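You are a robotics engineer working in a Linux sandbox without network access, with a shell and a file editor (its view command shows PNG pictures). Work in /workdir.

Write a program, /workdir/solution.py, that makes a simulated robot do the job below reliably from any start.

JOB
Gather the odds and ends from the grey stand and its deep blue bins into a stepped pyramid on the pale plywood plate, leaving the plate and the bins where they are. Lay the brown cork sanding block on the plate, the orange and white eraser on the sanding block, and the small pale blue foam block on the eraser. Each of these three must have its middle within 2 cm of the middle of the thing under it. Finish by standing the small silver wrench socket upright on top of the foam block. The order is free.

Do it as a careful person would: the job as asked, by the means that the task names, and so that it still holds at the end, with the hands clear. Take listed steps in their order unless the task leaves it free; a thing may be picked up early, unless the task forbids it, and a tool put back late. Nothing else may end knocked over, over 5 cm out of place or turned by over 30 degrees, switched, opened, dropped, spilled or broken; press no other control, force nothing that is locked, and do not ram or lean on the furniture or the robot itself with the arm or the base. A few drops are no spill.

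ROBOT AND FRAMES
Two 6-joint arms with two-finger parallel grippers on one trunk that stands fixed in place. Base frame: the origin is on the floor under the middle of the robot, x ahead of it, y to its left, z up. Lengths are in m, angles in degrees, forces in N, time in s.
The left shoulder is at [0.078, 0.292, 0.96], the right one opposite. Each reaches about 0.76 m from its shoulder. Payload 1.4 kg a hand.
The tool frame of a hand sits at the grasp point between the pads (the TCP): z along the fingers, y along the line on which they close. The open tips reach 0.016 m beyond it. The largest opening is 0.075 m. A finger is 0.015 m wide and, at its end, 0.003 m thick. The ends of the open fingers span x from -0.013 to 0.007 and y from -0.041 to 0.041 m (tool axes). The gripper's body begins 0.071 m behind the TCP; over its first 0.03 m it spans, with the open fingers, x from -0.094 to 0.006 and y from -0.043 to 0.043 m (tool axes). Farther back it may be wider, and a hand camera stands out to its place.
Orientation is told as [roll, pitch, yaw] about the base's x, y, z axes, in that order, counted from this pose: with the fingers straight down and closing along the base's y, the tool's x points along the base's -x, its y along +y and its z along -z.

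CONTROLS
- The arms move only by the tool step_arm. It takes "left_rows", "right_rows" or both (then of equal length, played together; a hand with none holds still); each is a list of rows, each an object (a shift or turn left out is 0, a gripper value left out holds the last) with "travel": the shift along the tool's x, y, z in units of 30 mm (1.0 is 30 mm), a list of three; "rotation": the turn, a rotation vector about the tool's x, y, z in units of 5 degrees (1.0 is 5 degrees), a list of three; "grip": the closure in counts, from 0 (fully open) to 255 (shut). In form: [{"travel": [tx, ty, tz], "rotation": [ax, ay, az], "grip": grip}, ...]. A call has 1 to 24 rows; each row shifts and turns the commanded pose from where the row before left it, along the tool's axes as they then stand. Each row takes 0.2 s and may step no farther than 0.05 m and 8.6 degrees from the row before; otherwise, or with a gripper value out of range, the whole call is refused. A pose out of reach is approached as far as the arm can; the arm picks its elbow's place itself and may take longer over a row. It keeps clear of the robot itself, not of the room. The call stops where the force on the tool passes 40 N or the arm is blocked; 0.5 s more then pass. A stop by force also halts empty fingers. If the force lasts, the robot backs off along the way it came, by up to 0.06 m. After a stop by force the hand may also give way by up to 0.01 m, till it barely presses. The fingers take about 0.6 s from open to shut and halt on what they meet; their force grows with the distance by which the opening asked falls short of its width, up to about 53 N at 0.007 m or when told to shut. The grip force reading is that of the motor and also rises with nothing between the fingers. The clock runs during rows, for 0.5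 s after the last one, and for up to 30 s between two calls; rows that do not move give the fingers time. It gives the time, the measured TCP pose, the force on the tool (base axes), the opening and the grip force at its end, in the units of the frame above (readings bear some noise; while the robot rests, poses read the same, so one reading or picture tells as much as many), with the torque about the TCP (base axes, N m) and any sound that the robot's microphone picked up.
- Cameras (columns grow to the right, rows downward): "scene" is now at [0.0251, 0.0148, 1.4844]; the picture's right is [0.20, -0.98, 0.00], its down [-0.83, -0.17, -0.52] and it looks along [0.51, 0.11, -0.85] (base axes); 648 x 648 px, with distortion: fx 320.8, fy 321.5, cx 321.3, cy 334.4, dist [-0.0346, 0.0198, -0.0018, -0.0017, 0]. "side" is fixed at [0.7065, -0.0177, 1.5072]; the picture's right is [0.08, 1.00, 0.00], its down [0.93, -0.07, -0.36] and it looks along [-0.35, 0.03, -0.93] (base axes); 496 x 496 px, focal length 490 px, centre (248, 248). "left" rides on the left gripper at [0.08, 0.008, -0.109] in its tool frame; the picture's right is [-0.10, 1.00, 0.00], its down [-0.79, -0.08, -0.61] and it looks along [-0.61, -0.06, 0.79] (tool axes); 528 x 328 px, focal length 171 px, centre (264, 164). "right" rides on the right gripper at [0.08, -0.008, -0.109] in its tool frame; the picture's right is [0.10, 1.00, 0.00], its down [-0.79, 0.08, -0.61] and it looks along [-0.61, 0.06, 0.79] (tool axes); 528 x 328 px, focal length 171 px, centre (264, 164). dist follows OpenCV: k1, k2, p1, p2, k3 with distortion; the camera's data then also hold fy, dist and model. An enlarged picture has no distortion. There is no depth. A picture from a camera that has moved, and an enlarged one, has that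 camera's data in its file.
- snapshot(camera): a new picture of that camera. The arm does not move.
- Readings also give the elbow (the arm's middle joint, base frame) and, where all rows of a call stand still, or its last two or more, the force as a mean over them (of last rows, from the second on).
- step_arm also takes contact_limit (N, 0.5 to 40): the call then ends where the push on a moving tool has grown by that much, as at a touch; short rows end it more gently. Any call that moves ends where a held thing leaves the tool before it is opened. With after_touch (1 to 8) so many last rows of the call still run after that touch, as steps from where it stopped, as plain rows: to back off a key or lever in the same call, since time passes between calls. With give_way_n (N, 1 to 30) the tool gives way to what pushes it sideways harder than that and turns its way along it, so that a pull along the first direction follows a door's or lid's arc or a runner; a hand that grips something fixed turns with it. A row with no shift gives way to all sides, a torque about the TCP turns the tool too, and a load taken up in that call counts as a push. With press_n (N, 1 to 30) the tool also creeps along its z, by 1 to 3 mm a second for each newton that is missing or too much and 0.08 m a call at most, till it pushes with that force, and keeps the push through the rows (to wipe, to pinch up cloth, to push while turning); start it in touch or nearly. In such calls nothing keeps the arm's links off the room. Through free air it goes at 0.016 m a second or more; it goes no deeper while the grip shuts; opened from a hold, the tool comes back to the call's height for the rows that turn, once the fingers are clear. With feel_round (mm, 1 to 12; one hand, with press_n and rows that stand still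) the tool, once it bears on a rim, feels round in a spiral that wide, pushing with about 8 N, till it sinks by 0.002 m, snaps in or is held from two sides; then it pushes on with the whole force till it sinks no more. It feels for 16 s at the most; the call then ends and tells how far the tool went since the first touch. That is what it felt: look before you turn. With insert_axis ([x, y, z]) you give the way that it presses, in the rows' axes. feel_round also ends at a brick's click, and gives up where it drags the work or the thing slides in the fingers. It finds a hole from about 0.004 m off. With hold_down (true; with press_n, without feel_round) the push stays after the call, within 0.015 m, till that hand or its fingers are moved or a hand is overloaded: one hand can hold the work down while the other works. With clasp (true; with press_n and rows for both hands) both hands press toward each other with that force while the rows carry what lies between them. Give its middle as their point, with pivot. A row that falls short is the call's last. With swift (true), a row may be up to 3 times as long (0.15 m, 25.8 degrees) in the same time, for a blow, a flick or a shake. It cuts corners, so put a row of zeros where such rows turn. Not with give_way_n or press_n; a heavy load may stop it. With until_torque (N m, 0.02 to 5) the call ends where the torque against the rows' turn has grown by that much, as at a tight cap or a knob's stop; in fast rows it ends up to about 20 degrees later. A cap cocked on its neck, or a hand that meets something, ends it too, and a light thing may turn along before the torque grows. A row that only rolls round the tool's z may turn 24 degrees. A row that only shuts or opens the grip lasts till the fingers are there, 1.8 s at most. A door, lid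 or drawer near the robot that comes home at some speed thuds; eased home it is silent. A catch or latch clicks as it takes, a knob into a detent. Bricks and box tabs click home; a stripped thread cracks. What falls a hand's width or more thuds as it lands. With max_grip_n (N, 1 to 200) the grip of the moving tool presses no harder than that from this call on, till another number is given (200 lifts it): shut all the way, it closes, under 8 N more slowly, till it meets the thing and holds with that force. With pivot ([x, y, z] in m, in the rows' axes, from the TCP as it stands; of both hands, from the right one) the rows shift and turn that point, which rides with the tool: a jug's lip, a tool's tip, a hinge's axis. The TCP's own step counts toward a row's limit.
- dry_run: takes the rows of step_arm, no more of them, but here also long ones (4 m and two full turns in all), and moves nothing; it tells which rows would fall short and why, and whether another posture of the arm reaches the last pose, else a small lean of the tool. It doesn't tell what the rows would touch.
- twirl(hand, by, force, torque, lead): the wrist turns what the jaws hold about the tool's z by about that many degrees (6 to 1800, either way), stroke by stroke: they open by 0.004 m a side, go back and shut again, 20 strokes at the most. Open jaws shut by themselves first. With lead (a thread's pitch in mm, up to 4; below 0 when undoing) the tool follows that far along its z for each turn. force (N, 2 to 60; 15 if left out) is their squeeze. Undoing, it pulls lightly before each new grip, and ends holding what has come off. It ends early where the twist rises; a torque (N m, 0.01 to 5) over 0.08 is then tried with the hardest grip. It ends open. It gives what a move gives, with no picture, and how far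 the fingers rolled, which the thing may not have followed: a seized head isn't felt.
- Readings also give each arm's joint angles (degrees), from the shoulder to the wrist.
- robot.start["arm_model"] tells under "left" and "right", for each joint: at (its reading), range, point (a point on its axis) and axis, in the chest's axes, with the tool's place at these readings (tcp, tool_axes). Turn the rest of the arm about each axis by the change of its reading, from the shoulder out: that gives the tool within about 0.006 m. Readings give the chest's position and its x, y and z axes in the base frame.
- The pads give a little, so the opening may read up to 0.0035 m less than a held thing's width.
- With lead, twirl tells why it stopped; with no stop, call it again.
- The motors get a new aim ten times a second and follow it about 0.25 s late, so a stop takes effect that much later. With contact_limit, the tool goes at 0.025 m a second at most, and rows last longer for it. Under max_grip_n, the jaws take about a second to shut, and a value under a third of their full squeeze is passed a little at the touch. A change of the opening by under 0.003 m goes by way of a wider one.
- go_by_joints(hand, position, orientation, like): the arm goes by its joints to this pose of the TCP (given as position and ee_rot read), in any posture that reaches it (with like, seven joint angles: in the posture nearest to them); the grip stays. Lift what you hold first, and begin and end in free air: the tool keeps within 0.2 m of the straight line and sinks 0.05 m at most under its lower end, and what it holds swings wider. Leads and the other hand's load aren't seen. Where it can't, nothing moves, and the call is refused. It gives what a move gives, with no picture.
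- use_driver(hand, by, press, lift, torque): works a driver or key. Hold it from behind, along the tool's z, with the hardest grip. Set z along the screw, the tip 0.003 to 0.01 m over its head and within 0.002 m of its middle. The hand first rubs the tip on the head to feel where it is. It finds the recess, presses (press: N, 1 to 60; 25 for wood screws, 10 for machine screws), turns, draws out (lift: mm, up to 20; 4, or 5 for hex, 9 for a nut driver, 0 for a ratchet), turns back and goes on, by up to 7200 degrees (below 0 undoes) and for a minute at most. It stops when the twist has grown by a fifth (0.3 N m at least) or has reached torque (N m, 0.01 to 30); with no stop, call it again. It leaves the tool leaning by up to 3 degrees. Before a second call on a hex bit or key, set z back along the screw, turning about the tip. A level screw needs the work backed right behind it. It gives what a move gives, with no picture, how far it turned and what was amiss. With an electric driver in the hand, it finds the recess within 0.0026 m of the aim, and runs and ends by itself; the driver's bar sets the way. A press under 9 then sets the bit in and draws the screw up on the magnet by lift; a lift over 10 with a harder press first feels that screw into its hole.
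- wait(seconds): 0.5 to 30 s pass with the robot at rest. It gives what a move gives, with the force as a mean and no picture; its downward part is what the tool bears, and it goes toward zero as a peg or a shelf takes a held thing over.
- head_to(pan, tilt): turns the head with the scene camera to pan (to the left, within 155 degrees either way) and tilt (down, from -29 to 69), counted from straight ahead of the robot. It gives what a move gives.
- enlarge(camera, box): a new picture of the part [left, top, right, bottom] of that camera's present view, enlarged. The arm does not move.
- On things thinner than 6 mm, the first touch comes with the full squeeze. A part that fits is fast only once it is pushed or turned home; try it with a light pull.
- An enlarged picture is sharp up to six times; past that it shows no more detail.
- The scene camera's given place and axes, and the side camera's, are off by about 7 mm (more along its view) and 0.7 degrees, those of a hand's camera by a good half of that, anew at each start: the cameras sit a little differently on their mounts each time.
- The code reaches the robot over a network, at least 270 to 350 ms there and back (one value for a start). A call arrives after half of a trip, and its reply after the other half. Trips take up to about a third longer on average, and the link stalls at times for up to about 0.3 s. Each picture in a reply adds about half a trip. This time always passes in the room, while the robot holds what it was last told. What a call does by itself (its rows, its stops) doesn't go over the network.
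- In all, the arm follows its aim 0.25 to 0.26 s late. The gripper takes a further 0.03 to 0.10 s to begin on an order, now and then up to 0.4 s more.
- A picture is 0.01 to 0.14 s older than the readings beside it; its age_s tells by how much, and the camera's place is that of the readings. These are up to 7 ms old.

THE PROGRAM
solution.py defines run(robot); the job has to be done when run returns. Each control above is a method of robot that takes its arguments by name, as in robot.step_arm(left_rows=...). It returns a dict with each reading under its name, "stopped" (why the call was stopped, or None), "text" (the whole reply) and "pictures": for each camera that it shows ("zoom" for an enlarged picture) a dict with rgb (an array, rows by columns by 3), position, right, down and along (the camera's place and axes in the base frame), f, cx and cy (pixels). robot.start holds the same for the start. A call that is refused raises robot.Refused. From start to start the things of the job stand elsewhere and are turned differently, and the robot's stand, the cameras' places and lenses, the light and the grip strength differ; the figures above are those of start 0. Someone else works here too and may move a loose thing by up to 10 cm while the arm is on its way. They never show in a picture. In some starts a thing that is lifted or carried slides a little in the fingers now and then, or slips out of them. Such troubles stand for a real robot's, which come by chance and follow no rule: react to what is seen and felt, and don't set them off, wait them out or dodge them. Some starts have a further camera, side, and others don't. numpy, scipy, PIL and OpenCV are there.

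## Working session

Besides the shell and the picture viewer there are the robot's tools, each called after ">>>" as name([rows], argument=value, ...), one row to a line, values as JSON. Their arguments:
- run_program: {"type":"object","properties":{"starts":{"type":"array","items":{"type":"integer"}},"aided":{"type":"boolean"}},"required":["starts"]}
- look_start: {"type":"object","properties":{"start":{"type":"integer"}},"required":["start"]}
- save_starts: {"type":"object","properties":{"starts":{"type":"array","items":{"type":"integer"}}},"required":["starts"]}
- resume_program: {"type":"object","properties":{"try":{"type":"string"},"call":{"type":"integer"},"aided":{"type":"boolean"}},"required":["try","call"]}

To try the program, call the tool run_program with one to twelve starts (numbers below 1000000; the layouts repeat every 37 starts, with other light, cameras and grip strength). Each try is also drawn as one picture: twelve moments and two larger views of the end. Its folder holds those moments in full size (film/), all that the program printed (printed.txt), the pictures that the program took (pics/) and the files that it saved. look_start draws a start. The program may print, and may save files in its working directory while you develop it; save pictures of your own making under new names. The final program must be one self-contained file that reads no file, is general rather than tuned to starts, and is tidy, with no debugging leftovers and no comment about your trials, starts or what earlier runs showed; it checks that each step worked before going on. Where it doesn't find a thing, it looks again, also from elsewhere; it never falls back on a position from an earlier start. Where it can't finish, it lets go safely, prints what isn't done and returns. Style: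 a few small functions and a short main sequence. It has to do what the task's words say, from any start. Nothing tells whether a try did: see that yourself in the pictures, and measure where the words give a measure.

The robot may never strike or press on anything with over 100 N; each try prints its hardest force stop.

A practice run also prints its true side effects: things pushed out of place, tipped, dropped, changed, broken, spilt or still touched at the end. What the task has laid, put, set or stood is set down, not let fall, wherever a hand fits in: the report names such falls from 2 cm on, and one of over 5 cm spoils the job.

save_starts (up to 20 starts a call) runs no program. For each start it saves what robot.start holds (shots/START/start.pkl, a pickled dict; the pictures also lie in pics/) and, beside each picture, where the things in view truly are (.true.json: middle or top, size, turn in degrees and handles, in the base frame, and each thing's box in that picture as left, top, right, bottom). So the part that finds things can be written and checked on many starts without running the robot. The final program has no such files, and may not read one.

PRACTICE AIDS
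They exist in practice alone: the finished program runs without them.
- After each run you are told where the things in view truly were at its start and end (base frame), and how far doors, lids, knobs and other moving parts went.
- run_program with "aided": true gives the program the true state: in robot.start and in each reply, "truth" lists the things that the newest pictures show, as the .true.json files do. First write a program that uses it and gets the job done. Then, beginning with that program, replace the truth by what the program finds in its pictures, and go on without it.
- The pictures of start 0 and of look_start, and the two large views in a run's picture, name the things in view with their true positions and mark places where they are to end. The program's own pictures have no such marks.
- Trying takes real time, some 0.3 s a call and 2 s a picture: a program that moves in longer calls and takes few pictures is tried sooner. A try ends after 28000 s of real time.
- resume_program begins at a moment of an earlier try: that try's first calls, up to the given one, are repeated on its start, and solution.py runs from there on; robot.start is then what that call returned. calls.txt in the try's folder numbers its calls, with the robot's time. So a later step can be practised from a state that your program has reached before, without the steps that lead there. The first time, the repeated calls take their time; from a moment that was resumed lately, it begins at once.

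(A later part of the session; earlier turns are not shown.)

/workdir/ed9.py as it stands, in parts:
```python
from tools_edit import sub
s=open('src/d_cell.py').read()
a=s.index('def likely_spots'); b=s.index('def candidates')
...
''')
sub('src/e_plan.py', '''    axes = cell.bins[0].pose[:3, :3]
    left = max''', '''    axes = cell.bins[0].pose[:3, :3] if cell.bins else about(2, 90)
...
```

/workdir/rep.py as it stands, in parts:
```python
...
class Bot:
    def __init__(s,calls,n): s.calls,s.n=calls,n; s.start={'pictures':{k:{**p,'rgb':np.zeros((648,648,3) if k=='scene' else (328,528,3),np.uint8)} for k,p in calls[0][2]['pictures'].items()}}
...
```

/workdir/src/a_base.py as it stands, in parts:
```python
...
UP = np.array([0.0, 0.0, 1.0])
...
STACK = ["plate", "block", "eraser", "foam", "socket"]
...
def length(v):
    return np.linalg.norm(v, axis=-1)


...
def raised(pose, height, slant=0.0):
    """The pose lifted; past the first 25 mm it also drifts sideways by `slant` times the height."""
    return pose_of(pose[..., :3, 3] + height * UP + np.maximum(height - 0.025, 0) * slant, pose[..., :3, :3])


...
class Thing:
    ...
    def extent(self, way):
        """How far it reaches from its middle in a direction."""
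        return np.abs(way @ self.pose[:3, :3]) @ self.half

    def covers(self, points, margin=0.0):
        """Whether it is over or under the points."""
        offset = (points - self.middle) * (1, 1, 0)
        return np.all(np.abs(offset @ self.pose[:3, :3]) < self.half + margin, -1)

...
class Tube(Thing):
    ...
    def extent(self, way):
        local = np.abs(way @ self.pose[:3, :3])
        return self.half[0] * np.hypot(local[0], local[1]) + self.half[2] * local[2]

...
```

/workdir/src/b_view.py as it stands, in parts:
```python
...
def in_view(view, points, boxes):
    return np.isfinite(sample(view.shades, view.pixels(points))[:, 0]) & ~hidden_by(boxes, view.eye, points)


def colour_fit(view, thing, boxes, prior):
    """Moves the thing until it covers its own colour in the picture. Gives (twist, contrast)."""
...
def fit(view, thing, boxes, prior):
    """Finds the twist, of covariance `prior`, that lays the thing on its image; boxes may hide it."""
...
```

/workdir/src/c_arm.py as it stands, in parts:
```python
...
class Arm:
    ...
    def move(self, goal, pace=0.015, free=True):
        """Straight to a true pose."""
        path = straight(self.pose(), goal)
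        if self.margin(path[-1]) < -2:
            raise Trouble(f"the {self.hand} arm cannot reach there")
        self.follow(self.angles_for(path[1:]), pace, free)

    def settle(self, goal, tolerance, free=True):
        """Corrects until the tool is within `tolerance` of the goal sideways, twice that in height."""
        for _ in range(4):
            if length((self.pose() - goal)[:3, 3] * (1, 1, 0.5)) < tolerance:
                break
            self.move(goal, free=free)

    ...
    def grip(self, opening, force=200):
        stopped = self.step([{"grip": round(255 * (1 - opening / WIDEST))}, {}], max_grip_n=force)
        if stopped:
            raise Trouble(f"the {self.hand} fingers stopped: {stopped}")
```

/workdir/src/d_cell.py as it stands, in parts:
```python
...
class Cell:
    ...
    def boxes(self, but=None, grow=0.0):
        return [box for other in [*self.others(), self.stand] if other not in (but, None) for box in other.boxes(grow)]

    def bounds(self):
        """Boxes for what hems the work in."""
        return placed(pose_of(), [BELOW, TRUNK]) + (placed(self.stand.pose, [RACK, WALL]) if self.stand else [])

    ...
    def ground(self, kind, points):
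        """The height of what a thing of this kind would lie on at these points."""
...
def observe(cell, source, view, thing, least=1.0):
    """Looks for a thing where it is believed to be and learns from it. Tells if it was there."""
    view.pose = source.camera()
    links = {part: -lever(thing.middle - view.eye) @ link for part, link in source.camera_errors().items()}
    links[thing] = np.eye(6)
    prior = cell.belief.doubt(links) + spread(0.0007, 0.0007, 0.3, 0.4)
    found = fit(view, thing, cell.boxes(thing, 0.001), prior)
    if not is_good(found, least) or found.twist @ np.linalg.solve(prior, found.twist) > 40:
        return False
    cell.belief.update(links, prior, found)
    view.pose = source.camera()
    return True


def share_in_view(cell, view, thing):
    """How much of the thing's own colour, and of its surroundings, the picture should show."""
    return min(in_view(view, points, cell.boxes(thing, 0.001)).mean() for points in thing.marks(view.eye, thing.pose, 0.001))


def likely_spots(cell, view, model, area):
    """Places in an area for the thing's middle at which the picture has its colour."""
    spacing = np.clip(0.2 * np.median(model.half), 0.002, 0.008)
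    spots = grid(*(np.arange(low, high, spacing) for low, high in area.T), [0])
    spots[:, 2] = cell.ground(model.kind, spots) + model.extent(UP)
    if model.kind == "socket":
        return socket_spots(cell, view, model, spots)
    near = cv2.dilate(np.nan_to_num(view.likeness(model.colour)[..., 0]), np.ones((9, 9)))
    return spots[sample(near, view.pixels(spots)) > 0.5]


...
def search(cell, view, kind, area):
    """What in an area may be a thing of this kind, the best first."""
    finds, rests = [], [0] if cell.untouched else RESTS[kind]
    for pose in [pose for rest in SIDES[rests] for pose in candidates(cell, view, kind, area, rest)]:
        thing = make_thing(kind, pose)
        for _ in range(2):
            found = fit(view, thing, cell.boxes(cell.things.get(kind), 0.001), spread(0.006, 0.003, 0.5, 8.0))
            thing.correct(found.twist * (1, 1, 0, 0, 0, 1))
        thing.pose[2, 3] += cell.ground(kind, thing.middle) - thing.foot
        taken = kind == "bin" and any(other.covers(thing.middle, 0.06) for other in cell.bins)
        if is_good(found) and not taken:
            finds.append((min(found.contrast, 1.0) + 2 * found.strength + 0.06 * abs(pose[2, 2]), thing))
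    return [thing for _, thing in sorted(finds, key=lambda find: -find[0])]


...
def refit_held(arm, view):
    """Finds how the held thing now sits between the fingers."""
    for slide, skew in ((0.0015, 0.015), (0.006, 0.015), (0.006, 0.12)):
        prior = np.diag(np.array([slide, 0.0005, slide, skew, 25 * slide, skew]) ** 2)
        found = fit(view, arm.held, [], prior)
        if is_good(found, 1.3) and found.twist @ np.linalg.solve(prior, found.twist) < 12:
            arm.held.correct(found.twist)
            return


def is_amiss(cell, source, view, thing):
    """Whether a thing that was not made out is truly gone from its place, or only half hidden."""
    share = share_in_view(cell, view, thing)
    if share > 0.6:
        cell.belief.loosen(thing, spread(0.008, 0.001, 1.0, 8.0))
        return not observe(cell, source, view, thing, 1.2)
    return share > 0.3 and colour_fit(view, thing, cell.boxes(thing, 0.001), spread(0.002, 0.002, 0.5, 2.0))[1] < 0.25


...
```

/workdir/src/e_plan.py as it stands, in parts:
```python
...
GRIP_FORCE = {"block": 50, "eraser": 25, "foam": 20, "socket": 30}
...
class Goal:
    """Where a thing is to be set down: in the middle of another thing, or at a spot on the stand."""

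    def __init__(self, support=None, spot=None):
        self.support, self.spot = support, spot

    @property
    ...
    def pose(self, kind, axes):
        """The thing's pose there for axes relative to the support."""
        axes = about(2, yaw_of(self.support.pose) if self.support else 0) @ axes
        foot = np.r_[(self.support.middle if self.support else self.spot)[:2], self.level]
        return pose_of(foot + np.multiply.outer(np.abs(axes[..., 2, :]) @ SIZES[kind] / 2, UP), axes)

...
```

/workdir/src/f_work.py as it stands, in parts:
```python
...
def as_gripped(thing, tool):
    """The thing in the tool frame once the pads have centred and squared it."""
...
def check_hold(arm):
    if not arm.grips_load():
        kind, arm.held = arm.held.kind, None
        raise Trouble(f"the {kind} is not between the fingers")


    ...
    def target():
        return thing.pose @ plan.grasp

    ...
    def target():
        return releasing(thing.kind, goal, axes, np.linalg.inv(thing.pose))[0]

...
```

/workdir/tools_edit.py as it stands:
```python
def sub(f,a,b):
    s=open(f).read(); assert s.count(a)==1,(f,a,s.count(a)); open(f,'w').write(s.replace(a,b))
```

```bash
cd /workdir && cat src/f_work.py; cat tail.py
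```

```text
# ---------------------------------------------------------------- moving things

def swept_points(arm):
    """Points of the hand and of what it holds, in the tool frame."""
    load = apply(arm.held.pose, grid(*[np.linspace(-1, 1, 5)] * 3) * arm.held.half) if arm.held else np.zeros((0, 3))
    return np.vstack([hand_points(arm, arm.opening), load])


def is_clear(cell, arm, poses, gap=0.025):
    points = np.float32(apply(poses, swept_points(arm)))
    return (points[..., 2].min() > STAND_TOP + gap and distance_to(cell.boxes(), points).min() > gap
            and distance_to(cell.bounds(), points).min() > 0)


def best_slant(cell, arm, pose):
    """The drift that leaves the hand most room from bins and furniture on its way up from a pose."""
    slants = grid(*[np.linspace(-0.15, 0.15, 7)] * 2, [0])
    poses = raised(pose, np.arange(0.04, 0.17, 0.015)[:, None], slants[:, None])
    walls = [box for other in [*cell.bins, cell.stand] if other for box in other.boxes()] + cell.bounds()[1:]
    room = distance_to(walls, np.float32(apply(poses, swept_points(arm))))
    costs = (ramp(room.min(2), 0.025, -0.005) ** 2 + ramp(arm.margin(poses), 5, 0)).sum(1)
    return slants[np.argmin(costs + 0.5 * length(slants))]


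def way_up(cell, arm, pose, least, gap=0.025):
    """Poses from this one up to where the hand is well clear of everything."""
    lifts = np.arange(0, 0.25, 0.005)
    poses = raised(pose, lifts[:, None], best_slant(cell, arm, pose))
    last = next((k for k, lift in enumerate(lifts) if lift >= least and is_clear(cell, arm, poses[k], gap)), len(lifts))
    return poses[:last + 1]


def hovering(cell, arm, pose, least=0.06, gap=0.025):
    return way_up(cell, arm, pose, least, gap)[-1]


def is_near(arm, pose):
    """Whether the hand is about over or under a pose, and turned like it."""
    way = twist_between(arm.pose(), pose)
    return length(way[:2]) < 0.008 and length(way[3:]) < 0.1


def back_off(cell, arm, least=0.0):
    path = way_up(cell, arm, arm.pose(), least)
    if len(path) > 2:
        arm.follow(arm.angles_for(path[1:]), 0.015)


def travel(cell, arm, goal):
    """By the joints to a pose in free air, no higher on the way than need be."""
    start = arm.pose()
    for level in np.arange(min(start[2, 3], goal[2, 3]), 1.1, 0.02):
        up, over = (raised(pose, max(0.0, level - pose[2, 3])) for pose in (start, goal))
        sweep = np.linspace(arm.angles_for(up), arm.angles_for(over), 30)
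        if is_clear(cell, arm, arm.pose_at(sweep[1:]), 0.02):
            return arm.follow(np.vstack([arm.angles_for(straight(start, up)), sweep, arm.angles_for(straight(over, goal))]))
    raise Trouble(f"the {arm.hand} arm has no clear way")


def park(cell, arm):
    """Out of the head camera's view and the other arm's way."""
    goal = pose_of((0.34, 0.3 * arm.side, 1.08), about(1, -40) @ FINGERS_DOWN)
    if length((arm.pose() - goal)[:3, 3]) > 0.04:
        back_off(cell, arm)
        travel(cell, arm, goal)


def descend(cell, arm, target, stops):
    """Down toward target() in stages, each (height above it, the thing that must be in view there)."""
    slant = best_slant(cell, arm, target())
    for height, wanted in stops:
        if arm.pose()[2, 3] > target()[2, 3] + height + 0.012:
            arm.move(raised(target(), height, slant))
            look(cell, arm, wanted)
        arm.settle(raised(target(), min(height, arm.pose()[2, 3] - target()[2, 3]), slant), 0.001 + 0.03 * height)


def make_way(cell, arm):
    park(cell, cell.arms[arm is cell.arms[0]])
    back_off(cell, arm)


def push(cell, thing, arm, poses):
    """Leads the shut fingertips through these poses, given in the thing's frame, to move it into the open."""
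    make_way(cell, arm)
    arm.grip(0.0, 10)
    travel(cell, arm, hovering(cell, arm, thing.pose @ poses[0], gap=0.039))
    look(cell, arm, thing)
    descend(cell, arm, lambda: thing.pose @ poses[0], [(0.07, thing), (0.025, thing)])
    start, _, end = thing.pose @ poses
    cell.lose(thing)
    for pose in (start, end, straight(end, start, 8)[1]):
        arm.move(pose, 0.006, free=False)
    back_off(cell, arm)


def hover_to_grip(cell, thing, plan, goal):
    """Brings the hand over the thing, looks, and plans again with what it saw."""
    arm = plan.arm
    make_way(cell, arm)
    for gap, last in ((0.039, False), (0.025, False), (0.025, True)):
        if abs(arm.opening - plan.opening) > 0.003:
            arm.grip(plan.opening)
        travel(cell, arm, hovering(cell, arm, thing.pose @ plan.grasp, gap=gap))
        look(cell, arm, thing)
        limit, plan = plan.cost + 3, plan if last else Planner(cell, thing, [arm]).plan(goal)
        if plan.cost > limit:
            raise Trouble(f"the {thing.kind} is harder to get at than it seemed")
        if is_near(arm, hovering(cell, arm, thing.pose @ plan.grasp)) and abs(arm.opening - plan.opening) < 0.003:
            break
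    return plan


def as_gripped(thing, tool):
    """The thing in the tool frame once the pads have centred and squared it."""
    pose = np.linalg.inv(tool) @ thing.pose
    across = pose[1, :3]
    face = np.sign(across) * (np.abs(across) == np.abs(across).max())
    if thing.kind == "socket" and not face[2]:
        face = unit(across * (1, 1, 0))
    return make_thing(thing.kind, pose_of(pose[:3, 3] * (1, 0, 1), turn(np.cross(pose[:3, :3] @ face, (0, 1, 0))) @ pose[:3, :3]))


def check_hold(arm):
    if not arm.grips_load():
        kind, arm.held = arm.held.kind, None
        raise Trouble(f"the {kind} is not between the fingers")


def pick(cell, thing, plan):
    arm = plan.arm

    def target():
        return thing.pose @ plan.grasp

    descend(cell, arm, target, [(0.06, thing), (grip_depth(thing) + 0.011, thing)])
    arm.move(target(), 0.01, free=False)
    look(cell, arm, thing)
    arm.settle(target(), 0.0025, free=False)
    if length((arm.pose() - target())[:3, 3]) > 0.007:
        arm.snags.append(target())
        raise Trouble(f"the fingers did not get round the {thing.kind}")
    cell.forget(thing)
    arm.held = as_gripped(thing, arm.pose())
    arm.grip(0.0, GRIP_FORCE[thing.kind])
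    check_hold(arm)
    back_off(cell, arm, 0.03)
    return arm


def hover_to_release(cell, arm, goal):
    """Carries the held thing over the goal and looks. Gives how it is to lie and how far to open."""
    kind, width = arm.held.kind, arm.opening
    for attempt in range(3):
        poses, costs = release_options(arm, kind, goal, np.linalg.inv(arm.held.pose))
        boxes = obstacles(cell)
        cost, index, opening = min(
            (*cheapest(poses, costs + tight, (hand_points(arm, opening), boxes), (finger_points(width), boxes)), opening)
            for opening, tight in openings_for(width).items())
        if not np.isfinite(cost):
            return None
        over = hovering(cell, arm, poses[index], 0.045)
        if attempt and is_near(arm, over):
            break
        travel(cell, arm, over)
        check_hold(arm)
        look(cell, arm, goal.support)
    return goal.turns(kind)[0][index], opening


def set_down(cell, arm, goal):
    """Sets the held thing down at the goal or, where this grip does not allow it, on the stand."""
    cell.doubt_stack()
    for goal in itertools.chain([goal] if goal else [], free_spots(cell, arm.held, arm.pose()[:3, 3])):
        choice = hover_to_release(cell, arm, goal)
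        if choice:
            break
    else:
        raise Trouble(f"there is no room to set the {arm.held.kind} down")
    thing, (axes, opening) = arm.held, choice

    def target():
        return releasing(thing.kind, goal, axes, np.linalg.inv(thing.pose))[0]

    descend(cell, arm, target, [(0.045, goal.support), (0.01, None)])
    check_hold(arm)
    arm.move(raised(target(), -0.002), 0.005, free=False)
    lying = goal.pose(thing.kind, axes)
    lying[:2, 3] = (arm.pose() @ thing.pose)[:2, 3]
    arm.grip(opening)
    arm.held, thing.pose = None, lying
    cell.enter(thing, spread(0.001, 0.0004, 0.4, 2.0) if goal.support else spread(0.004, 0.0004, 0.4, 4.0))
    cell.doubt_stack()
    back_off(cell, arm, 0.05)
    look(cell, arm, thing)


# ---------------------------------------------------------------- the job

def missing(cell):
    known = list(cell.things) + [arm.held.kind for arm in cell.arms if arm.held]
    return ["bin"] * (2 - len(cell.bins)) + [kind for kind in STACK if kind not in known]


def viewpoint(cell, arm, spot):
    """Cost and tool pose of this hand's best view down on a spot, ahead of its fingers."""
    yaw, pitch = grid(np.arange(0, 360, 15), (-15, 0, 15, 30)).T
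    axes, spot = about(2, yaw) @ about(1, -pitch) @ FINGERS_DOWN, np.r_[spot[:2], STAND_TOP + 0.01]
    eyes = spot - 0.31 * axes @ arm.mount[:3, :3] @ about(0, 22)[:, 2]
    poses, ring = pose_of(eyes - axes @ arm.mount[:3, 3], axes), spot + 0.06 * about(2, np.arange(0, 360, 30))[:, :, 0]
    hidden = np.array([hidden_by(cell.boxes(), eye, ring).mean() for eye in eyes])
    costs = ((pitch + 15) / 30) ** 2 + 10 * hidden + np.where(arm.margin(poses) > 5, 3 * bool(arm.held), np.inf)
    costs += 0.3 * length(twist_between(arm.pose(), poses) * (4, 4, 4, 1, 1, 1)) + arm.dread(poses)
    cost, index = cheapest(poses, costs, (swept_points(arm), obstacles(cell)))
    return cost, poses[index]


def inspect(cell, spot):
    """Searches round a spot with a hand camera."""
    cost, pose, arm = min(((*viewpoint(cell, arm, spot), arm) for arm in cell.arms), key=lambda way: way[0])
    if cost < np.inf:
        make_way(cell, arm)
        travel(cell, arm, hovering(cell, arm, pose, 0.0))
        view = look(cell, arm)
        for kind in missing(cell):
            locate(cell, arm, view, kind, around(spot, 0.15))


def survey(cell):
    """Finds whatever is not known: where it was last, else with the head camera, else in the bins and all over."""
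    while cell.lost_at and missing(cell):
        inspect(cell, cell.lost_at.pop(0))
    cell.lost_at.clear()
    if missing(cell) or not cell.stand:
        for arm in cell.arms:
            park(cell, arm)
        view = cell.head.close_up(corners(WORK_AREA))
        for kind in missing(cell):
            locate(cell, cell.head, view, kind, WORK_AREA)
        if not cell.stand and "bin" not in missing(cell):
            locate_stand(cell, view)
    for spot in [other.middle for other in cell.bins] + list(grid((0.4, 0.62), (0.1, -0.1, -0.3))):
        if missing(cell):
            inspect(cell, spot)
    cell.untouched = False
    return bool(cell.stand) and not missing(cell)


def is_stacked(cell, kind):
    """Whether it lies flat, safely and centred on the thing that belongs under it."""
    thing, support = cell.things.get(kind), cell.things.get(STACK[STACK.index(kind) - 1])
    return bool(thing and support and rests_on(thing, support) and support.covers(thing.middle, -0.004)
                and length((thing.middle - support.middle)[:2]) < 0.017 and abs(thing.pose[2, 2]) > 0.95)


def not_done(cell):
    return [kind for kind in STACK[1:] if not is_stacked(cell, kind)]


def next_move(cell):
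    """The kind to move next and its goal; None for a thing that only has to get out of the way."""
    kind = not_done(cell)[0]
    support = cell.things[STACK[STACK.index(kind) - 1]]
    for arm in cell.arms:
        if arm.held:
            return arm.held.kind, Goal(support) if arm.held.kind == kind else None
    pile = [support, cell.things[kind]]
    for upper in STACK[STACK.index(kind) + 1:]:
        pile += [cell.things[upper]] * any(rests_on(cell.things[upper], lower) for lower in pile)
    return (kind, Goal(support)) if len(pile) == 2 else (pile[-1].kind, None)


def move_next(cell):
    kind, goal = next_move(cell)
    arm = next((arm for arm in cell.arms if arm.held), None)
    if arm is None:
        thing = cell.things[kind]
        planner = Planner(cell, thing, cell.arms)
        (plan, goal), cost = plan_route(cell, planner, goal), planner.easiest(15)
        way = plan_push(cell, thing, cost - 1.5) if cost > 6.5 else None
        if way:
            return push(cell, thing, *way)
        if plan is NO_PLAN:
            cell.lose(thing)
            raise Trouble(f"no hand can take the {kind} where it belongs")
        plan = hover_to_grip(cell, thing, plan, goal)
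        try:
            arm = pick(cell, thing, plan)
        except Trouble:
            cell.lose(thing)
            raise
    set_down(cell, arm, goal)


def final_check(cell):
    """With both hands clear, the head camera must see the whole stack."""
    for arm in cell.arms:
        park(cell, arm)
    view = cell.head.close_up(corners(around(cell.things["plate"].middle, 0.1)))
    unseen = [thing for thing in map(cell.things.get, STACK) if not observe(cell, cell.head, view, thing, 0.8)]
    for thing in unseen[::-1]:
        if not cell.load_on(thing) and is_amiss(cell, cell.head, view, thing):
            cell.lose(thing)
    return not not_done(cell)


def recover(cell):
    """After trouble: open empty hands a little and lift both clear."""
    for arm in cell.arms:
        try:
            if arm.held:
                check_hold(arm)
        except Trouble as trouble:
            print(trouble)
        try:
            if not arm.held and arm.opening < 0.04:
                arm.grip(0.045)
            back_off(cell, arm)
        except Trouble as trouble:
            print(trouble)


def let_go(cell):
    """Sets down whatever is still held and takes both hands away."""
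    for arm in cell.arms * 3:
        try:
            if arm.held:
                set_down(cell, arm, None)
            park(cell, arm)
        except (Trouble, cell.robot.Refused) as trouble:
            print(trouble)
            recover(cell)


def run(robot):
    cell = Cell(robot)
    for _ in range(20):
        try:
            if not any(survey(cell) for _ in range(3)):
                print("Not found:", ", ".join(missing(cell)))
                break
            if not_done(cell):
                move_next(cell)
            elif final_check(cell):
                print("The stack stands.")
                return
        except (Trouble, robot.Refused) as trouble:
            print(trouble)
            recover(cell)
    let_go(cell)
    print("Not stacked:", ", ".join(not_done(cell)))


# ---- debug tail
import pickle as _pk, sys as _sys, types as _ty, io as _io, time as _time, traceback as _tb
_G = globals()
_m = _ty.ModuleType('solmod'); _sys.modules['solmod'] = _m
for _k, _v in list(_G.items()):
    if isinstance(_v, type) and _v.__module__ == Thing.__module__ or _k in ('Thing', 'Fit', 'Plan'):
        setattr(_m, _k, _v)
for _v in list(vars(_m).values()):
    if isinstance(_v, type): _v.__module__ = 'solmod'
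_NM = {'plywood hatch blank':'plate','sanding block':'block','eraser':'eraser','foam offcut':'foam','wrench socket':'socket','tubing bin':'bin0','spares bin':'bin1'}
class _S: calls=[]; t=0; truth={}; cell=None; log=None; n=0; states={}; fits=[]; view=None
np.set_printoptions(precision=1, suppress=True, linewidth=220)
def _log(*a): print(f'[{_S.n:3d} {_S.t:5.1f}]', *a, file=_S.log, flush=True)
class _P(_pk.Pickler):
    def persistent_id(s, o):
        if isinstance(o, _Robot): return 'robot'
        if isinstance(o, np.ndarray) and o.shape == (648, 648, 3): return 'rgb'
def _state():
    b = _io.BytesIO(); _P(b).dump(_S.cell); return b.getvalue()
class _Robot:
    def __init__(s, r): s._r = r; s.start = r.start; s.Refused = r.Refused; s._keep('start', {}, r.start)
    def _keep(s, name, k, r):
        _S.t = r.get('t', _S.t)
        for t in r.get('truth') or []:
            if t['name'] in _NM:
                o = _S.truth.get(_NM[t['name']])
                if o and length(np.subtract(o['centre'], t['centre'])) > 0.002 and _NM[t['name']] not in [a.held.kind for a in _S.cell.arms if a.held]:
                    _log('   TRUTH moved', _NM[t['name']], np.subtract(t['centre'], o['centre']) * 1000, 'tilt', t.get('tilt'))
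                _S.truth[_NM[t['name']]] = t
        c = {a: b for a, b in r.items() if a != 'pictures'}
        c['pictures'] = {n: {**p, 'rgb': cv2.imencode('.png', np.ascontiguousarray(p['rgb']))[1]} for n, p in (r.get('pictures') or {}).items()}
        _S.calls.append((name, k, c, _state() if _S.cell and c['pictures'] else None))
        if r.get('stopped'): _log('   STOPPED', r['stopped'])
        if 'thud' in r.get('text', ''): _log('   THUD')
    def __getattr__(s, name):
        def f(**k):
            r = getattr(s._r, name)(**k); _S.n += 1; s._keep(name, k, r); return r
        return f
def _wrap(owner, name):
    def deco(w):
        old = owner[name] if isinstance(owner, dict) else getattr(owner, name)
        new = lambda *a, **k: w(old, *a, **k)
        owner.__setitem__(name, new) if isinstance(owner, dict) else setattr(owner, name, new)
    return deco
@_wrap(Cell, '__init__')
def _(old, c, r): old(c, r); _S.cell = c
@_wrap(_G, 'fit')
def _(old, view, thing, boxes, prior):
    f = old(view, thing, boxes, prior); _S.view = view
    P = thing.outline(view.eye, nudged(thing.pose, f.twist))[0]
    P = P[~hidden_by(boxes, view.eye, P.mean(1)) & (((P - view.eye) @ view.pose[:3, 2]).min(1) > .02)]
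    _S.fits.append((_S.n, thing.kind, f.contrast, f.strength, f.twist @ np.linalg.solve(prior, f.twist), f.twist, view.pixels(P), is_good(f, 1.3)))
    return f
def _fs(k): return ' '.join(f'{x[1][:3]}:{x[2]:.2f}/{x[3]:.2f}/{x[4]:.0f}' for x in _S.fits[k:][:9])
@_wrap(_G, 'look')
def _(old, cell, arm, wanted=None):
    k = len(_S.fits); p = arm.pose(); w = wanted.middle.copy() if wanted else 0; h = arm.held.pose.copy() if arm.held else None
    try: return old(cell, arm, wanted)
    finally:
        rel = ((wanted.middle - w if wanted else 0) - (arm.pose() - p)[:3, 3]) * 1000
        e = twist_between(h, arm.held.pose) if arm.held else None
        _log('  look', arm.hand[0], f'z{p[2,3]:.3f}', 'jump', rel, '' if e is None else f'held {e[[0,2]]*1000} {np.degrees(e[4]):.1f}', _fs(k))
@_wrap(_G, 'observe')
def _(old, cell, source, view, thing, least=1.0):
    k = len(_S.fits); r = old(cell, source, view, thing, least)
    if source is cell.head:
        t = _S.truth.get(thing.kind)
        _log('  head', r, _fs(k), thing.middle * 1000, (thing.middle - t['centre']) * 1000 if t else '')
    return r
@_wrap(Arm, 'follow')
def _(old, arm, path, pace=0.03, free=True):
    d = length((arm.pose_at(path[-1]) - arm.pose())[:3, 3])
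    try: old(arm, path, pace, free)
    finally: _log('    move', arm.hand[0], f'{d*1000:.0f}', 'miss', (arm.pose() - arm.pose_at(path[-1]))[:3, 3] * 1000)
@_wrap(Arm, 'grip')
def _(old, arm, opening, force=200):
    try: old(arm, opening, force)
    finally:
        t = _S.truth.get(arm.held.kind) if arm.held else None
        _log('    grip', f'{opening:.4f} -> {arm.opening:.4f}', ((arm.pose() @ arm.held.pose)[:3, 3] - t['centre']) * 1000 if t else '')
def _desc(P):
    yaw = np.degrees(np.arctan2(-P[0,1], P[1,1])); R = about(2, -yaw) @ P[:3,:3]
    return f'y{yaw:.0f} p{np.degrees(np.arctan2(R[0,2],-R[2,2])):.0f} r{np.degrees(np.arcsin(P[2,1])):.0f}'
@_wrap(_G, 'hover_to_grip')
def _(old, cell, thing, plan, goal):
    _log('PICK', thing.kind, plan.arm.hand, f'{plan.cost:.1f}', _desc(thing.pose @ plan.grasp), 'to', goal.support.kind if goal.support else goal.spot * 1000)
    p = old(cell, thing, plan, goal); _log(' plan', f'{p.cost:.1f} w{p.opening*1000:.0f}', _desc(thing.pose @ p.grasp), p.grasp[:3, 3] * 1000); return p
@_wrap(_G, 'set_down')
def _(old, cell, arm, goal):
    k = arm.held.kind; _log('PLACE', k); old(cell, arm, goal)
    if goal and goal.support:
        t, u = _S.truth.get(k), _S.truth.get(goal.support.kind)
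        _log('PLACED', k, 'believed', (cell.things[k].middle - goal.support.middle) * 1000, 'true', np.subtract(t['centre'], u['centre']) * 1000 if t and u else '')
@_wrap(_G, 'push')
def _(old, cell, thing, arm, poses):
    W = thing.pose @ poses; _log('PUSH', thing.kind, arm.hand, _desc(W[0]), (W[0, :3, 3] - thing.middle) * 1000, (W[2] - W[0])[:3, 3] * 1000); old(cell, thing, arm, poses)
@_wrap(_G, 'inspect')
def _(old, cell, spot): _log('INSPECT', spot * 1000, missing(cell)); old(cell, spot)
@_wrap(_G, 'locate')
def _(old, cell, source, view, kind, area):
    r = old(cell, source, view, kind, area)
    if source is not cell.head:
        t, u = _S.truth.get(kind), cell.things.get(kind)
        _log('  locate', kind, r, _fs(len(_S.fits) - 1), *((u.middle * 1000, f'yaw{yaw_of(u.pose):.0f}') if u else ()), *(((u.middle - t['centre']) * 1000, t.get('yaw')) if t and u else ()))
    return r
@_wrap(_G, 'recover')
def _(old, cell): _log('TROUBLE', _sys.exc_info()[1]); old(cell)
_run = run
def run(robot):
    _S.log = open('trace.txt', 'w'); _S.calls = []; _S.fits = []; _S.n = 0; _S.cell = None; _S.truth = {}
    try: _run(_Robot(robot))
    except Exception: _log('CRASH', _tb.format_exc()); raise
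    finally: _pk.dump((_S.calls, _S.fits), open('log.pkl', 'wb')); _log('END')
```

```bash
cd /workdir && cat rep.py summ.py tru.py t22.py t23.py t25.py lv.py; ls runs | tail -40
```

```text
"""replays one look offline: rep.replay(calls,n,wanted) -> cell,arm,view,records"""
import sys,types,pickle,io
from lv import *
class Bot:
    def __init__(s,calls,n): s.calls,s.n=calls,n; s.start={'pictures':{k:{**p,'rgb':np.zeros((648,648,3) if k=='scene' else (328,528,3),np.uint8)} for k,p in calls[0][2]['pictures'].items()}}
    def snapshot(s,camera): return {'pictures':{camera:pic(s.calls[s.n])}}
def cell_at(calls,n):
    cell=state(calls[n]); cell.robot=Bot(calls,n); cell.head.robot=cell.robot
    if not hasattr(cell,'stand'): cell.stand=None; cell.untouched=False
    for a in cell.arms:
        a.robot=cell.robot
        if not hasattr(a,'snags'): a.snags=[]
        if a.held and a.held.kind=='eraser': a.held.__class__=m.Eraser
    if 'eraser' in cell.things: cell.things['eraser'].__class__=m.Eraser
    return cell,next(a for a in cell.arms if a.hand==calls[n][1]['camera'])
def draw(im,view,thing,pose,boxes,K,c):
    P=thing.outline(view.eye,pose)[0]; P=P[~m.hidden_by(boxes,view.eye,P.mean(1))]
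    for e in view.pixels(P): cv2.polylines(im,[np.int32(np.clip(((e+.5)*K-.5)*16,-1e5,1e5))],False,c,1,cv2.LINE_AA,4)
if __name__=='__main__':
    np.set_printoptions(precision=1,suppress=True,linewidth=200)
    calls,_=load(sys.argv[1]); kind=sys.argv[2]; ims=[]; old=m.fit
    for n in map(int,sys.argv[3:]):
        cell,arm=cell_at(calls,n)
        def f(view,thing,boxes,prior):
            r=old(view,thing,boxes,prior)
            if thing.kind==kind:
                tw,c=m.colour_fit(view,thing,boxes,prior); K=5
                print(n,'sd',np.sqrt(np.diag(prior))[:3]*1000,'colour',tw[:3]*1000,np.degrees(tw[3:]),f'{c:.2f}','final',r.twist[:3]*1000,np.degrees(r.twist[3:]),f'{r.contrast:.2f} {r.strength:.2f}')
                L=view.likeness(thing.colour).max(2); L=np.nan_to_num((L-np.nanmin(L))/(np.nanmax(L)-np.nanmin(L)),nan=.5)
                for base in (view.rgb[...,::-1].astype(np.uint8),cv2.cvtColor(np.uint8(L*255),cv2.COLOR_GRAY2BGR)):
                    im=cv2.resize(base,None,fx=K,fy=K,interpolation=cv2.INTER_CUBIC)
                    draw(im,view,thing,m.nudged(thing.pose,tw),boxes,K,(0,255,255)); draw(im,view,thing,m.nudged(thing.pose,r.twist),boxes,K,(0,255,0))
                    c0=np.int32(view.pixels(thing.middle)*K).clip(190); im=im[c0[1]-150:c0[1]+150,c0[0]-190:c0[0]+190].copy(); cv2.putText(im,str(n),(4,16),0,.6,(0,255,255),2); ims.append(im)
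            return r
        m.fit=f; m.look(cell,arm); m.fit=old
    cv2.imwrite('/tmp/lv.png',sheet(ims,4)); print('ok')
"""python summ.py RUNPREFIX : one line a start"""
import sys,glob,re
for d in sorted(glob.glob(f'/workdir/runs/{sys.argv[1]}_*'),key=lambda d:int(d.split('start')[1])):
    L=open(d+'/trace.txt').read().splitlines(); out=[]
    for l in L:
        n=l[1:l.index(']')].split()[0] if l.startswith('[') else ''
        b=l[l.index(']')+1:].strip() if l.startswith('[') else l
        if b.startswith('PICK'): p=b.split(); out.append(f'{p[1][0]}{p[2][0]}{p[3]}')
        elif b.startswith('PLACED'): out.append('='+re.sub(r'\s+',',',b.split('true')[1].strip(' []').strip()).replace('.','').rsplit(',',1)[0] if 'true [' in b else '=')
        elif b.startswith('TROUBLE'): out.append(f'<{n}:{b[8:]}>')
        elif b.startswith('TRUTH'): out.append(f'({n}:{b.split()[2]}'+re.sub(r'[\s.]+',' ',b[b.index("["):])+')')
        elif b.startswith(('STOPPED','THUD','PUSH','CRASH')): out.append(f'!{n}:{b[:40]}')
    print(d.split('_')[-1],' '.join(out))
"""python tru.py RUN first last [kinds] : true places of stack things relative to the block, and the believed ones"""
import sys
from lv import *
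np.set_printoptions(precision=0,suppress=True,linewidth=200)
calls,fits=load(sys.argv[1]); NM={'sanding block':'block','eraser':'eraser','foam offcut':'foam','wrench socket':'socket','plywood hatch blank':'plate'}
kinds=sys.argv[4:] or ['eraser','foam','socket']; T={}; last=None
for n,c in enumerate(calls[:int(sys.argv[3])+2]):
    for t in c[2].get('truth') or []:
        if t['name'] in NM: T[NM[t['name']]]=t
    if int(sys.argv[2])<=n<=int(sys.argv[3]):
        o=np.array(T['block']['centre']); s=' '.join(f"{k[0]}{(np.array(T[k]['centre'])-o)*1000}t{T[k].get('tilt')}y{T[k]['yaw']:.0f}" for k in kinds if k in T)
        if c[0]=='step_arm':
            h='left' if 'left_rows' in c[1] else 'right'; s+=f"  tcp{np.array(c[2][h+'_position'])*1000} F{np.array(c[2][h+'_contact_force'])} w{c[2][h+'_grip_width']*1000:.0f}"
        else:
            nxt=next((d for d in calls[n+1:] if d[3]),None); cell=state(c); B={k:t.pose for k,t in cell.things.items()}
            B.update({a.held.kind:a.pose()@a.held.pose for a in cell.arms if a.held})
            if 'block' in B: s+='  BELIEF(before) '+' '.join(f"{k[0]}{(B[k]-B['block'])[:3,3]*1000}" for k in kinds if k in B)
        print(n,c[0][:4],s)
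# held things: list looks with a held thing
import sys,glob,pickle
from lv import *
np.set_printoptions(precision=1,suppress=True,linewidth=200)
out=[]
for d in sorted(glob.glob('runs/01[024]_*')):
    calls,fits=pickle.load(open(d+'/log.pkl','rb'))
    for n,c in enumerate(calls):
        if c[0]=='snapshot':
            cell=state(c); arm=next(a for a in cell.arms if a.hand==c[1]['camera'])
            if arm.held: out.append((d[5:],n,arm.held.kind,arm,c[2]['pictures'][arm.hand],cell.things['plate'].middle if 'plate' in cell.things else np.array([.5,0,.6]),{t['name']:t for t in c[2].get('truth') or []}))
pickle.dump(out,open('/tmp/held.pkl','wb')); print(len(out))
ims=[]; seen=set()
for d,n,k,arm,p,spot,tr in out:
    if k=='eraser' and d not in seen and len(ims)<15:
        seen.add(d); p={**p,'rgb':cv2.imdecode(p['rgb'],1)}; v=arm.view(p,spot)
        im=p['rgb'][...,::-1].copy(); im[v.masked>0]=im[v.masked>0]//2+(0,0,60); K=3
        im=cv2.resize(im,None,fx=K,fy=K,interpolation=cv2.INTER_CUBIC)
        for e in v.pixels(arm.held.outline(v.eye,arm.held.pose)[0]): cv2.polylines(im,[np.int32(((e+.5)*K-.5)*16)],False,(0,255,0),1,cv2.LINE_AA,4)
        c=np.int32(v.pixels(arm.held.middle)*K); im=im[c[1]-150:c[1]+150,c[0]-150:c[0]+150]; cv2.putText(im,f'{d} {n}',(2,12),0,.45,(0,255,255)); ims.append(im)
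cv2.imwrite('/tmp/lv.png',sheet(ims,5)); print('ok')
# refit of held things with simulated slides
import sys,pickle
from lv import *
np.set_printoptions(precision=1,suppress=True,linewidth=200)
out=pickle.load(open('/tmp/held.pkl','rb')); rng=np.random.default_rng(1); ims=[]; seen=set()
for kind in sys.argv[1:]:
  res=[]; n0=0; ok=0
  for d,n,k,arm,p,spot,tr in out:
    if k!=kind: continue
    p={**p,'rgb':cv2.imdecode(p['rgb'],1)}; v=arm.view(p,spot); P=arm.held.pose.copy(); arm.held=m.make_thing(k,P.copy())
    m.refit_held(arm,v); Q=arm.held.pose.copy(); n0+=1; ok+=not np.allclose(P,Q)
    if kind==sys.argv[1] and d not in seen and len(ims)<15:
        seen.add(d); im=p['rgb'][...,::-1].copy(); K=3; im=cv2.resize(im,None,fx=K,fy=K,interpolation=cv2.INTER_CUBIC)
        for e in v.pixels(arm.held.outline(v.eye,Q)[0]): cv2.polylines(im,[np.int32(((e+.5)*K-.5)*16)],False,(0,0,255) if np.allclose(P,Q) else (0,255,0),1,cv2.LINE_AA,4)
        c=np.int32(v.pixels(arm.held.middle)*K); im=im[c[1]-150:c[1]+150,c[0]-150:c[0]+150]; cv2.putText(im,f'{d} {n}',(2,12),0,.45,(0,255,255)); ims.append(im)
    e=m.twist_between(P,Q); row=[e[0]*1000,e[2]*1000,np.degrees(e[4])]
    for _ in range(2):
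        a=rng.uniform(0,6.28); arm.held.pose=m.nudged(Q,np.r_[.007*np.cos(a),0,.004*np.sin(a),0,rng.choice([-1,1])*.15,0]); m.refit_held(arm,v)
        e=m.twist_between(Q,arm.held.pose); res.append(row+[abs(e[0])*1000,abs(e[2])*1000,abs(np.degrees(e[4]))])
  res=np.array(res); print(kind,'fitted',ok,'of',n0,'change median',np.median(res[:,:3],0),'abs p90',np.percentile(abs(res[:,:3]),90,0),'max',abs(res[:,:3]).max(0),'| slide left median',np.median(res[:,3:],0),'p90',np.percentile(res[:,3:],90,0),'max',res[:,3:].max(0))
cv2.imwrite('/tmp/lv.png',sheet(ims,5)); print('ok')
import sys,glob,pickle
from lv import *
from scipy.spatial.transform import Rotation
np.set_printoptions(precision=1,suppress=True,linewidth=220)
NM={'sanding block':'block','eraser':'eraser','foam offcut':'foam','wrench socket':'socket'}
def tool(r,h): return m.pose_of(r[h+'_position'],Rotation.from_euler('xyz',r[h+'_ee_rot'],degrees=True).as_matrix()@m.FINGERS_DOWN)
close,opn=[],[]
for d in sorted(glob.glob('runs/01[0247]_*')):
    calls,_=pickle.load(open(d+'/log.pkl','rb')); last=calls[0][2]; hold=None
    for n,c in enumerate(calls):
        if c[0]!='step_arm': continue
        h='left' if 'left_rows' in c[1] else 'right'; rows=c[1][h+'_rows']; r=c[2]; T={NM[t['name']]:t for t in r.get('truth') or [] if t['name'] in NM}
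        if 'grip' in rows[0]:
            dp=np.subtract(r[h+'_position'],last[h+'_position'])*1000
            if rows[0]['grip']==255 and r[h+'_grip_width']>.01:
                close.append(np.r_[dp,r['t']-last['t']]); P=tool(r,h)
                k=min(T,key=lambda k:m.length(np.array(T[k]['centre'])-P[:3,3])) if T else None
                hold=(h,k,(np.array(T[k]['centre'])-P[:3,3])@P[:3,:3],P,T[k].get('tilt',0)) if k else None
            elif hold: opn.append(np.r_[dp,r['t']-last['t']]); hold=None
        elif hold and hold[0]==h and hold[1] in T and r[h+'_grip_width']>.01:
            P=tool(r,h); t=T[hold[1]]; rel=(np.array(t['centre'])-P[:3,3])@P[:3,:3]; R=P[:3,:3]@hold[3][:3,:3].T; exp=np.degrees(np.arccos(min(1,R[2,2])))
            if abs(t.get('tilt',0)-exp)>5.5 and hold[4]<3 or (m.length(rel-hold[2])>.005 and m.length((P-hold[3])[:3,3])<.08):
                print(d[5:],n,hold[1],'rel',(rel-hold[2])*1000,'world',(P[:3,:3]@(rel-hold[2]))*1000,'tilt',t.get('tilt'),f'exp {exp:.0f}',f'tool pitch {np.degrees(np.arccos(-P[2,2])):.0f}'); hold=(h,hold[1],rel,P,99)
        last=r
for name,a in (('close',close),('open',opn)):
    a=np.array(a); print(name,len(a),'dz pct',np.percentile(a[:,2],[0,2,10,50,90,100]),'dxy pct',np.percentile(m.length(a[:,:2]),[50,90,98,100]))
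"""python lv.py RUN call call ... : draws the fits on the pictures of these calls -> /tmp/lv.png"""
import sys,pickle,types,io,glob,cv2,numpy as np
src=''.join(open(f).read() for f in sorted(glob.glob('/workdir/src/*.py')))
m=types.ModuleType('solmod'); sys.modules['solmod']=m; exec(src,m.__dict__)
def load(run):
    d=glob.glob(f'/workdir/runs/{run}*')[0]; return pickle.load(open(d+'/log.pkl','rb'))
def pic(c):
    n,p=next(iter(c[2]['pictures'].items())); return {**p,'rgb':cv2.imdecode(p['rgb'],1)}
class U(pickle.Unpickler):
    def persistent_load(s,k): return None if k=='robot' else np.zeros((648,648,3),np.uint8)
def state(c): return U(io.BytesIO(c[3])).load()
def tile(calls,fits,n,k=1.5,raw=False):
    im=pic(calls[n])['rgb'][...,::-1]; k=k*528/max(im.shape[1],528) if im.shape[0]!=im.shape[1] else k*328/im.shape[0]
    im=cv2.resize(im,None,fx=k,fy=k,interpolation=cv2.INTER_CUBIC)
    for f in fits:
        if f[0]==n and not raw:
            for e in f[6]:
                if np.abs(e).max()<5000: cv2.polylines(im,[np.round(((e+.5)*k-.5)*16).astype(np.int32)],False,(0,255,0) if f[7] else (0,0,255),1,cv2.LINE_AA,4)
    cv2.putText(im,str(n),(4,16),0,.6,(0,255,255),2); return im
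def sheet(ims,cols=2):
    h=max(i.shape[0] for i in ims); w=max(i.shape[1] for i in ims); out=np.zeros((h*((len(ims)+cols-1)//cols),w*cols,3),np.uint8)
    for k,i in enumerate(ims): out[k//cols*h:k//cols*h+i.shape[0],k%cols*w:k%cols*w+i.shape[1]]=i
    return out
if __name__=='__main__':
    calls,fits=load(sys.argv[1]); a=[x for x in sys.argv[2:] if x!='raw']
    ns=[int(x) for x in a] or [n for n,c in enumerate(calls) if n and c[2]['pictures']]
    k=1.5 if len(ns)<=6 else 1 if len(ns)<=12 else .75
    cv2.imwrite('/tmp/lv.png',sheet([tile(calls,fits,n,k,'raw' in sys.argv) for n in ns],2 if len(ns)<=6 else 3 if len(ns)<=12 else 5)); print('ok',ns)
009_start0
009_start3
010_start0
010_start3
010_start5
010_start7
011_start5
012_start11
012_start12
012_start14
012_start15
012_start4
012_start6
012_start7
012_start8
013_start14
013_start8
014_start16
014_start17
014_start18
014_start19
014_start20
014_start21
014_start22
014_start23
014_start24
014_start25
015_start22
016_start0
017_start11
017_start18
017_start20
017_start25
017_start26
017_start27
017_start28
017_start29
018_start11
018_start20
019_start20
```

```bash
cd /workdir && cp -r src src_v3 && python t25.py 2>&1 | tail -40; cat tools_edit.py
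```

```text
010_start0 20 block rel [10.1 -2.6  4. ] world [-4.3 -3.  -9.9] tilt 3 exp 1 tool pitch 45
010_start7 56 eraser rel [13.6  4.5 15.4] world [-12.8  -6.6 -15.3] tilt 5 exp 2 tool pitch 1
012_start4 29 block rel [28.7  7.4  3.4] world [-16.1   6.6 -24.2] tilt 3 exp 0 tool pitch 50
012_start6 195 eraser rel [-3.1 -3.6  2.1] world [ 1.9 -4.4 -2. ] tilt 1 exp 2 tool pitch 2
014_start18 54 block rel [-1.7 -2.  11.8] world [ 8.4 -5.4 -6.9] tilt 9 exp 3 tool pitch 47
014_start18 77 block rel [ 5.8 -0.5  3.4] world [-1.4  0.5 -6.6] tilt 18 exp 1 tool pitch 47
014_start22 37 block rel [  6.8  19.2 -10.7] world [ -9.8 -20.7   2.5] tilt 3 exp 9 tool pitch 41
017_start11 68 eraser rel [-2.8 19.9 14.2] world [ 10.3  19.5 -11. ] tilt 1 exp 7 tool pitch 36
017_start11 93 foam rel [-0.4  7.1  2.3] world [ 7.4 -1.1 -0.8] tilt 2 exp 1 tool pitch 34
close 127 dz pct [-6.5 -5.5 -1.8 -0.2  0.6  4.8] dxy pct [1.8 3.2 3.9 5. ]
open 125 dz pct [-6.8 -3.4 -1.8 -0.1  0.4  1.5] dxy pct [0.6 1.9 3.1 5.8]
def sub(f,a,b):
    s=open(f).read(); assert s.count(a)==1,(f,a,s.count(a)); open(f,'w').write(s.replace(a,b))
```

```bash
cd /workdir && cat > ed11.py <<'EOF'
from tools_edit import sub
d='src/d_cell.py'; f='src/f_work.py'; e='src/e_plan.py'
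sub(d,'''    def bounds(self):''','''    def screens(self, thing):
        """The boxes that may hide a thing; what it lies on does not."""
        return [(pose, half) for pose, half in self.boxes(self.things.get(thing.kind, thing), 0.001)
                if pose[2, 3] + np.abs(pose[2, :3]) @ half > thing.foot + 0.006]

    def bounds(self):''')
sub(d,'found = fit(view, thing, cell.boxes(thing, 0.001), prior)','found = fit(view, thing, cell.screens(thing), prior)')
sub(d,'in_view(view, points, cell.boxes(thing, 0.001)).mean()','in_view(view, points, cell.screens(thing)).mean()')
sub(d,'fit(view, thing, cell.boxes(cell.things.get(kind), 0.001), spread','fit(view, thing, cell.screens(thing), spread')
sub(d,'colour_fit(view, thing, cell.boxes(thing, 0.001), spread','colour_fit(view, thing, cell.screens(thing), spread')
sub(d,'''    spots[:, 2] = cell.ground(model.kind, spots) + model.extent(UP)
''','''    spots = spots[cell.stand.covers(spots, 0.02)] if cell.stand else spots
    spots[:, 2] = cell.ground(model.kind, spots) + model.extent(UP)
''')
sub(d,'''    """Finds how the held thing now sits between the fingers."""
    for slide, skew in ((0.0015, 0.015), (0.006, 0.015), (0.006, 0.12)):
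        prior = np.diag(np.array([slide, 0.0005, slide, skew, 25 * slide, skew]) ** 2)
''','''    """Finds how the held thing now sits between the fingers. If it slides, it is mostly downward."""
    down = np.r_[arm.pose()[2, :3] * (1, 0, 1), 0, 0, 0]
    for shift, slide, skew in ((0.0015, 0.0, 0.015), (0.003, 0.006, 0.015), (0.006, 0.006, 0.12)):
        prior = np.diag(np.array([shift, 0.0005, shift, skew, 25 * max(shift, slide), skew]) ** 2) + slide ** 2 * np.outer(down, down)
''')
sub(f,'''    arm.grip(0.0, GRIP_FORCE[thing.kind])
    check_hold(arm)
''','''    try:
        arm.grip(0.0, GRIP_FORCE[thing.kind])
    finally:
        arm.held = as_gripped(thing, arm.pose())
    check_hold(arm)
''')
sub(f,'''    arm.held = as_gripped(thing, arm.pose())
    try:''','''    try:''')
sub(e,'''    def __init__(self, support=None, spot=None):
        self.support, self.spot = support, spot
''','''    def __init__(self, support=None, base=None, spot=None):
        self.support, self.base, self.spot = support, base, spot

    @property
    def middle(self):
        """The middle of the support, drawn inward where that overhangs the base on which it lies."""
        if not self.base:
            return self.support.middle if self.support else self.spot
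        offset = (self.support.middle - self.base.middle) @ self.base.pose[:3, :3]
        safe = np.maximum(self.base.half - 0.011, 0)
        return self.support.middle - self.base.pose[:3, :3] @ (offset - np.clip(offset, -safe, safe)) / 2
''')
sub(e,'foot = np.r_[(self.support.middle if self.support else self.spot)[:2], self.level]','foot = np.r_[self.middle[:2], self.level]')
sub(f,'''    support = cell.things[STACK[STACK.index(kind) - 1]]
    for arm in cell.arms:
        if arm.held:
            return arm.held.kind, Goal(support) if arm.held.kind == kind else None
    pile = [support, cell.things[kind]]
''','''    goal = Goal(*[cell.things[lower] for lower in STACK[:STACK.index(kind)]][:-3:-1])
    for arm in cell.arms:
        if arm.held:
            return arm.held.kind, goal if arm.held.kind == kind else None
    pile = [goal.support, cell.things[kind]]
''')
sub(f,'return (kind, Goal(support)) if len(pile) == 2','return (kind, goal) if len(pile) == 2')
sub(f,'''    arm.move(raised(target(), -0.002), 0.005, free=False)
    lying =''','''    touch_down(arm, target())
    lying =''')
sub(f,'''def set_down(cell, arm, goal):''','''def touch_down(arm, pose):
    """Lowers the load until it bears on its support; anew if the arm's friction has made it swerve."""
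    for again in (True, True, False):
        arm.move(raised(pose, -0.002), 0.005, free=False)
        if not again or length((arm.pose() - pose)[:2, 3]) < 0.004 + 0.3 * (arm.held.half.max() - 0.0175):
            break
        arm.move(raised(arm.pose(), 0.008))
        arm.settle(raised(pose, 0.007), 0.0015)


def set_down(cell, arm, goal):''')
EOF
python ed11.py && ./build.sh && python rep.py 017_start11 eraser 118 139 141 178
```

```text
1875 solution.py
118 sd [4.3 4.3 1.7] colour [-1.   0.3 -0.8] [-0.2 -0.  -0.6] 0.86 final [ 1.5  0.4 -0.9] [-0.1 -0.1  2.1] 0.86 0.47
139 sd [6.2 6.2 2.4] colour [6.3 0.6 2.7] [-0.5  0.1 11.5] 0.89 final [ 8.2 -0.7 -1. ] [ 0.1 -0.1  2.7] 0.89 0.44
141 sd [1.6 1.4 1.5] colour [-1.1  1.2 -1.2] [-0.5 -0.1  3.9] 0.85 final [0.  0.2 0.1] [ 0.  0. -1.] 0.85 0.47
178 sd [7.2 7.2 1.8] colour [-7.  -0.2  0.9] [0.4 0.  4.5] 0.86 final [-4.4  0.8  0.1] [-0.1 -0.1  6.1] 0.86 0.49
ok
```

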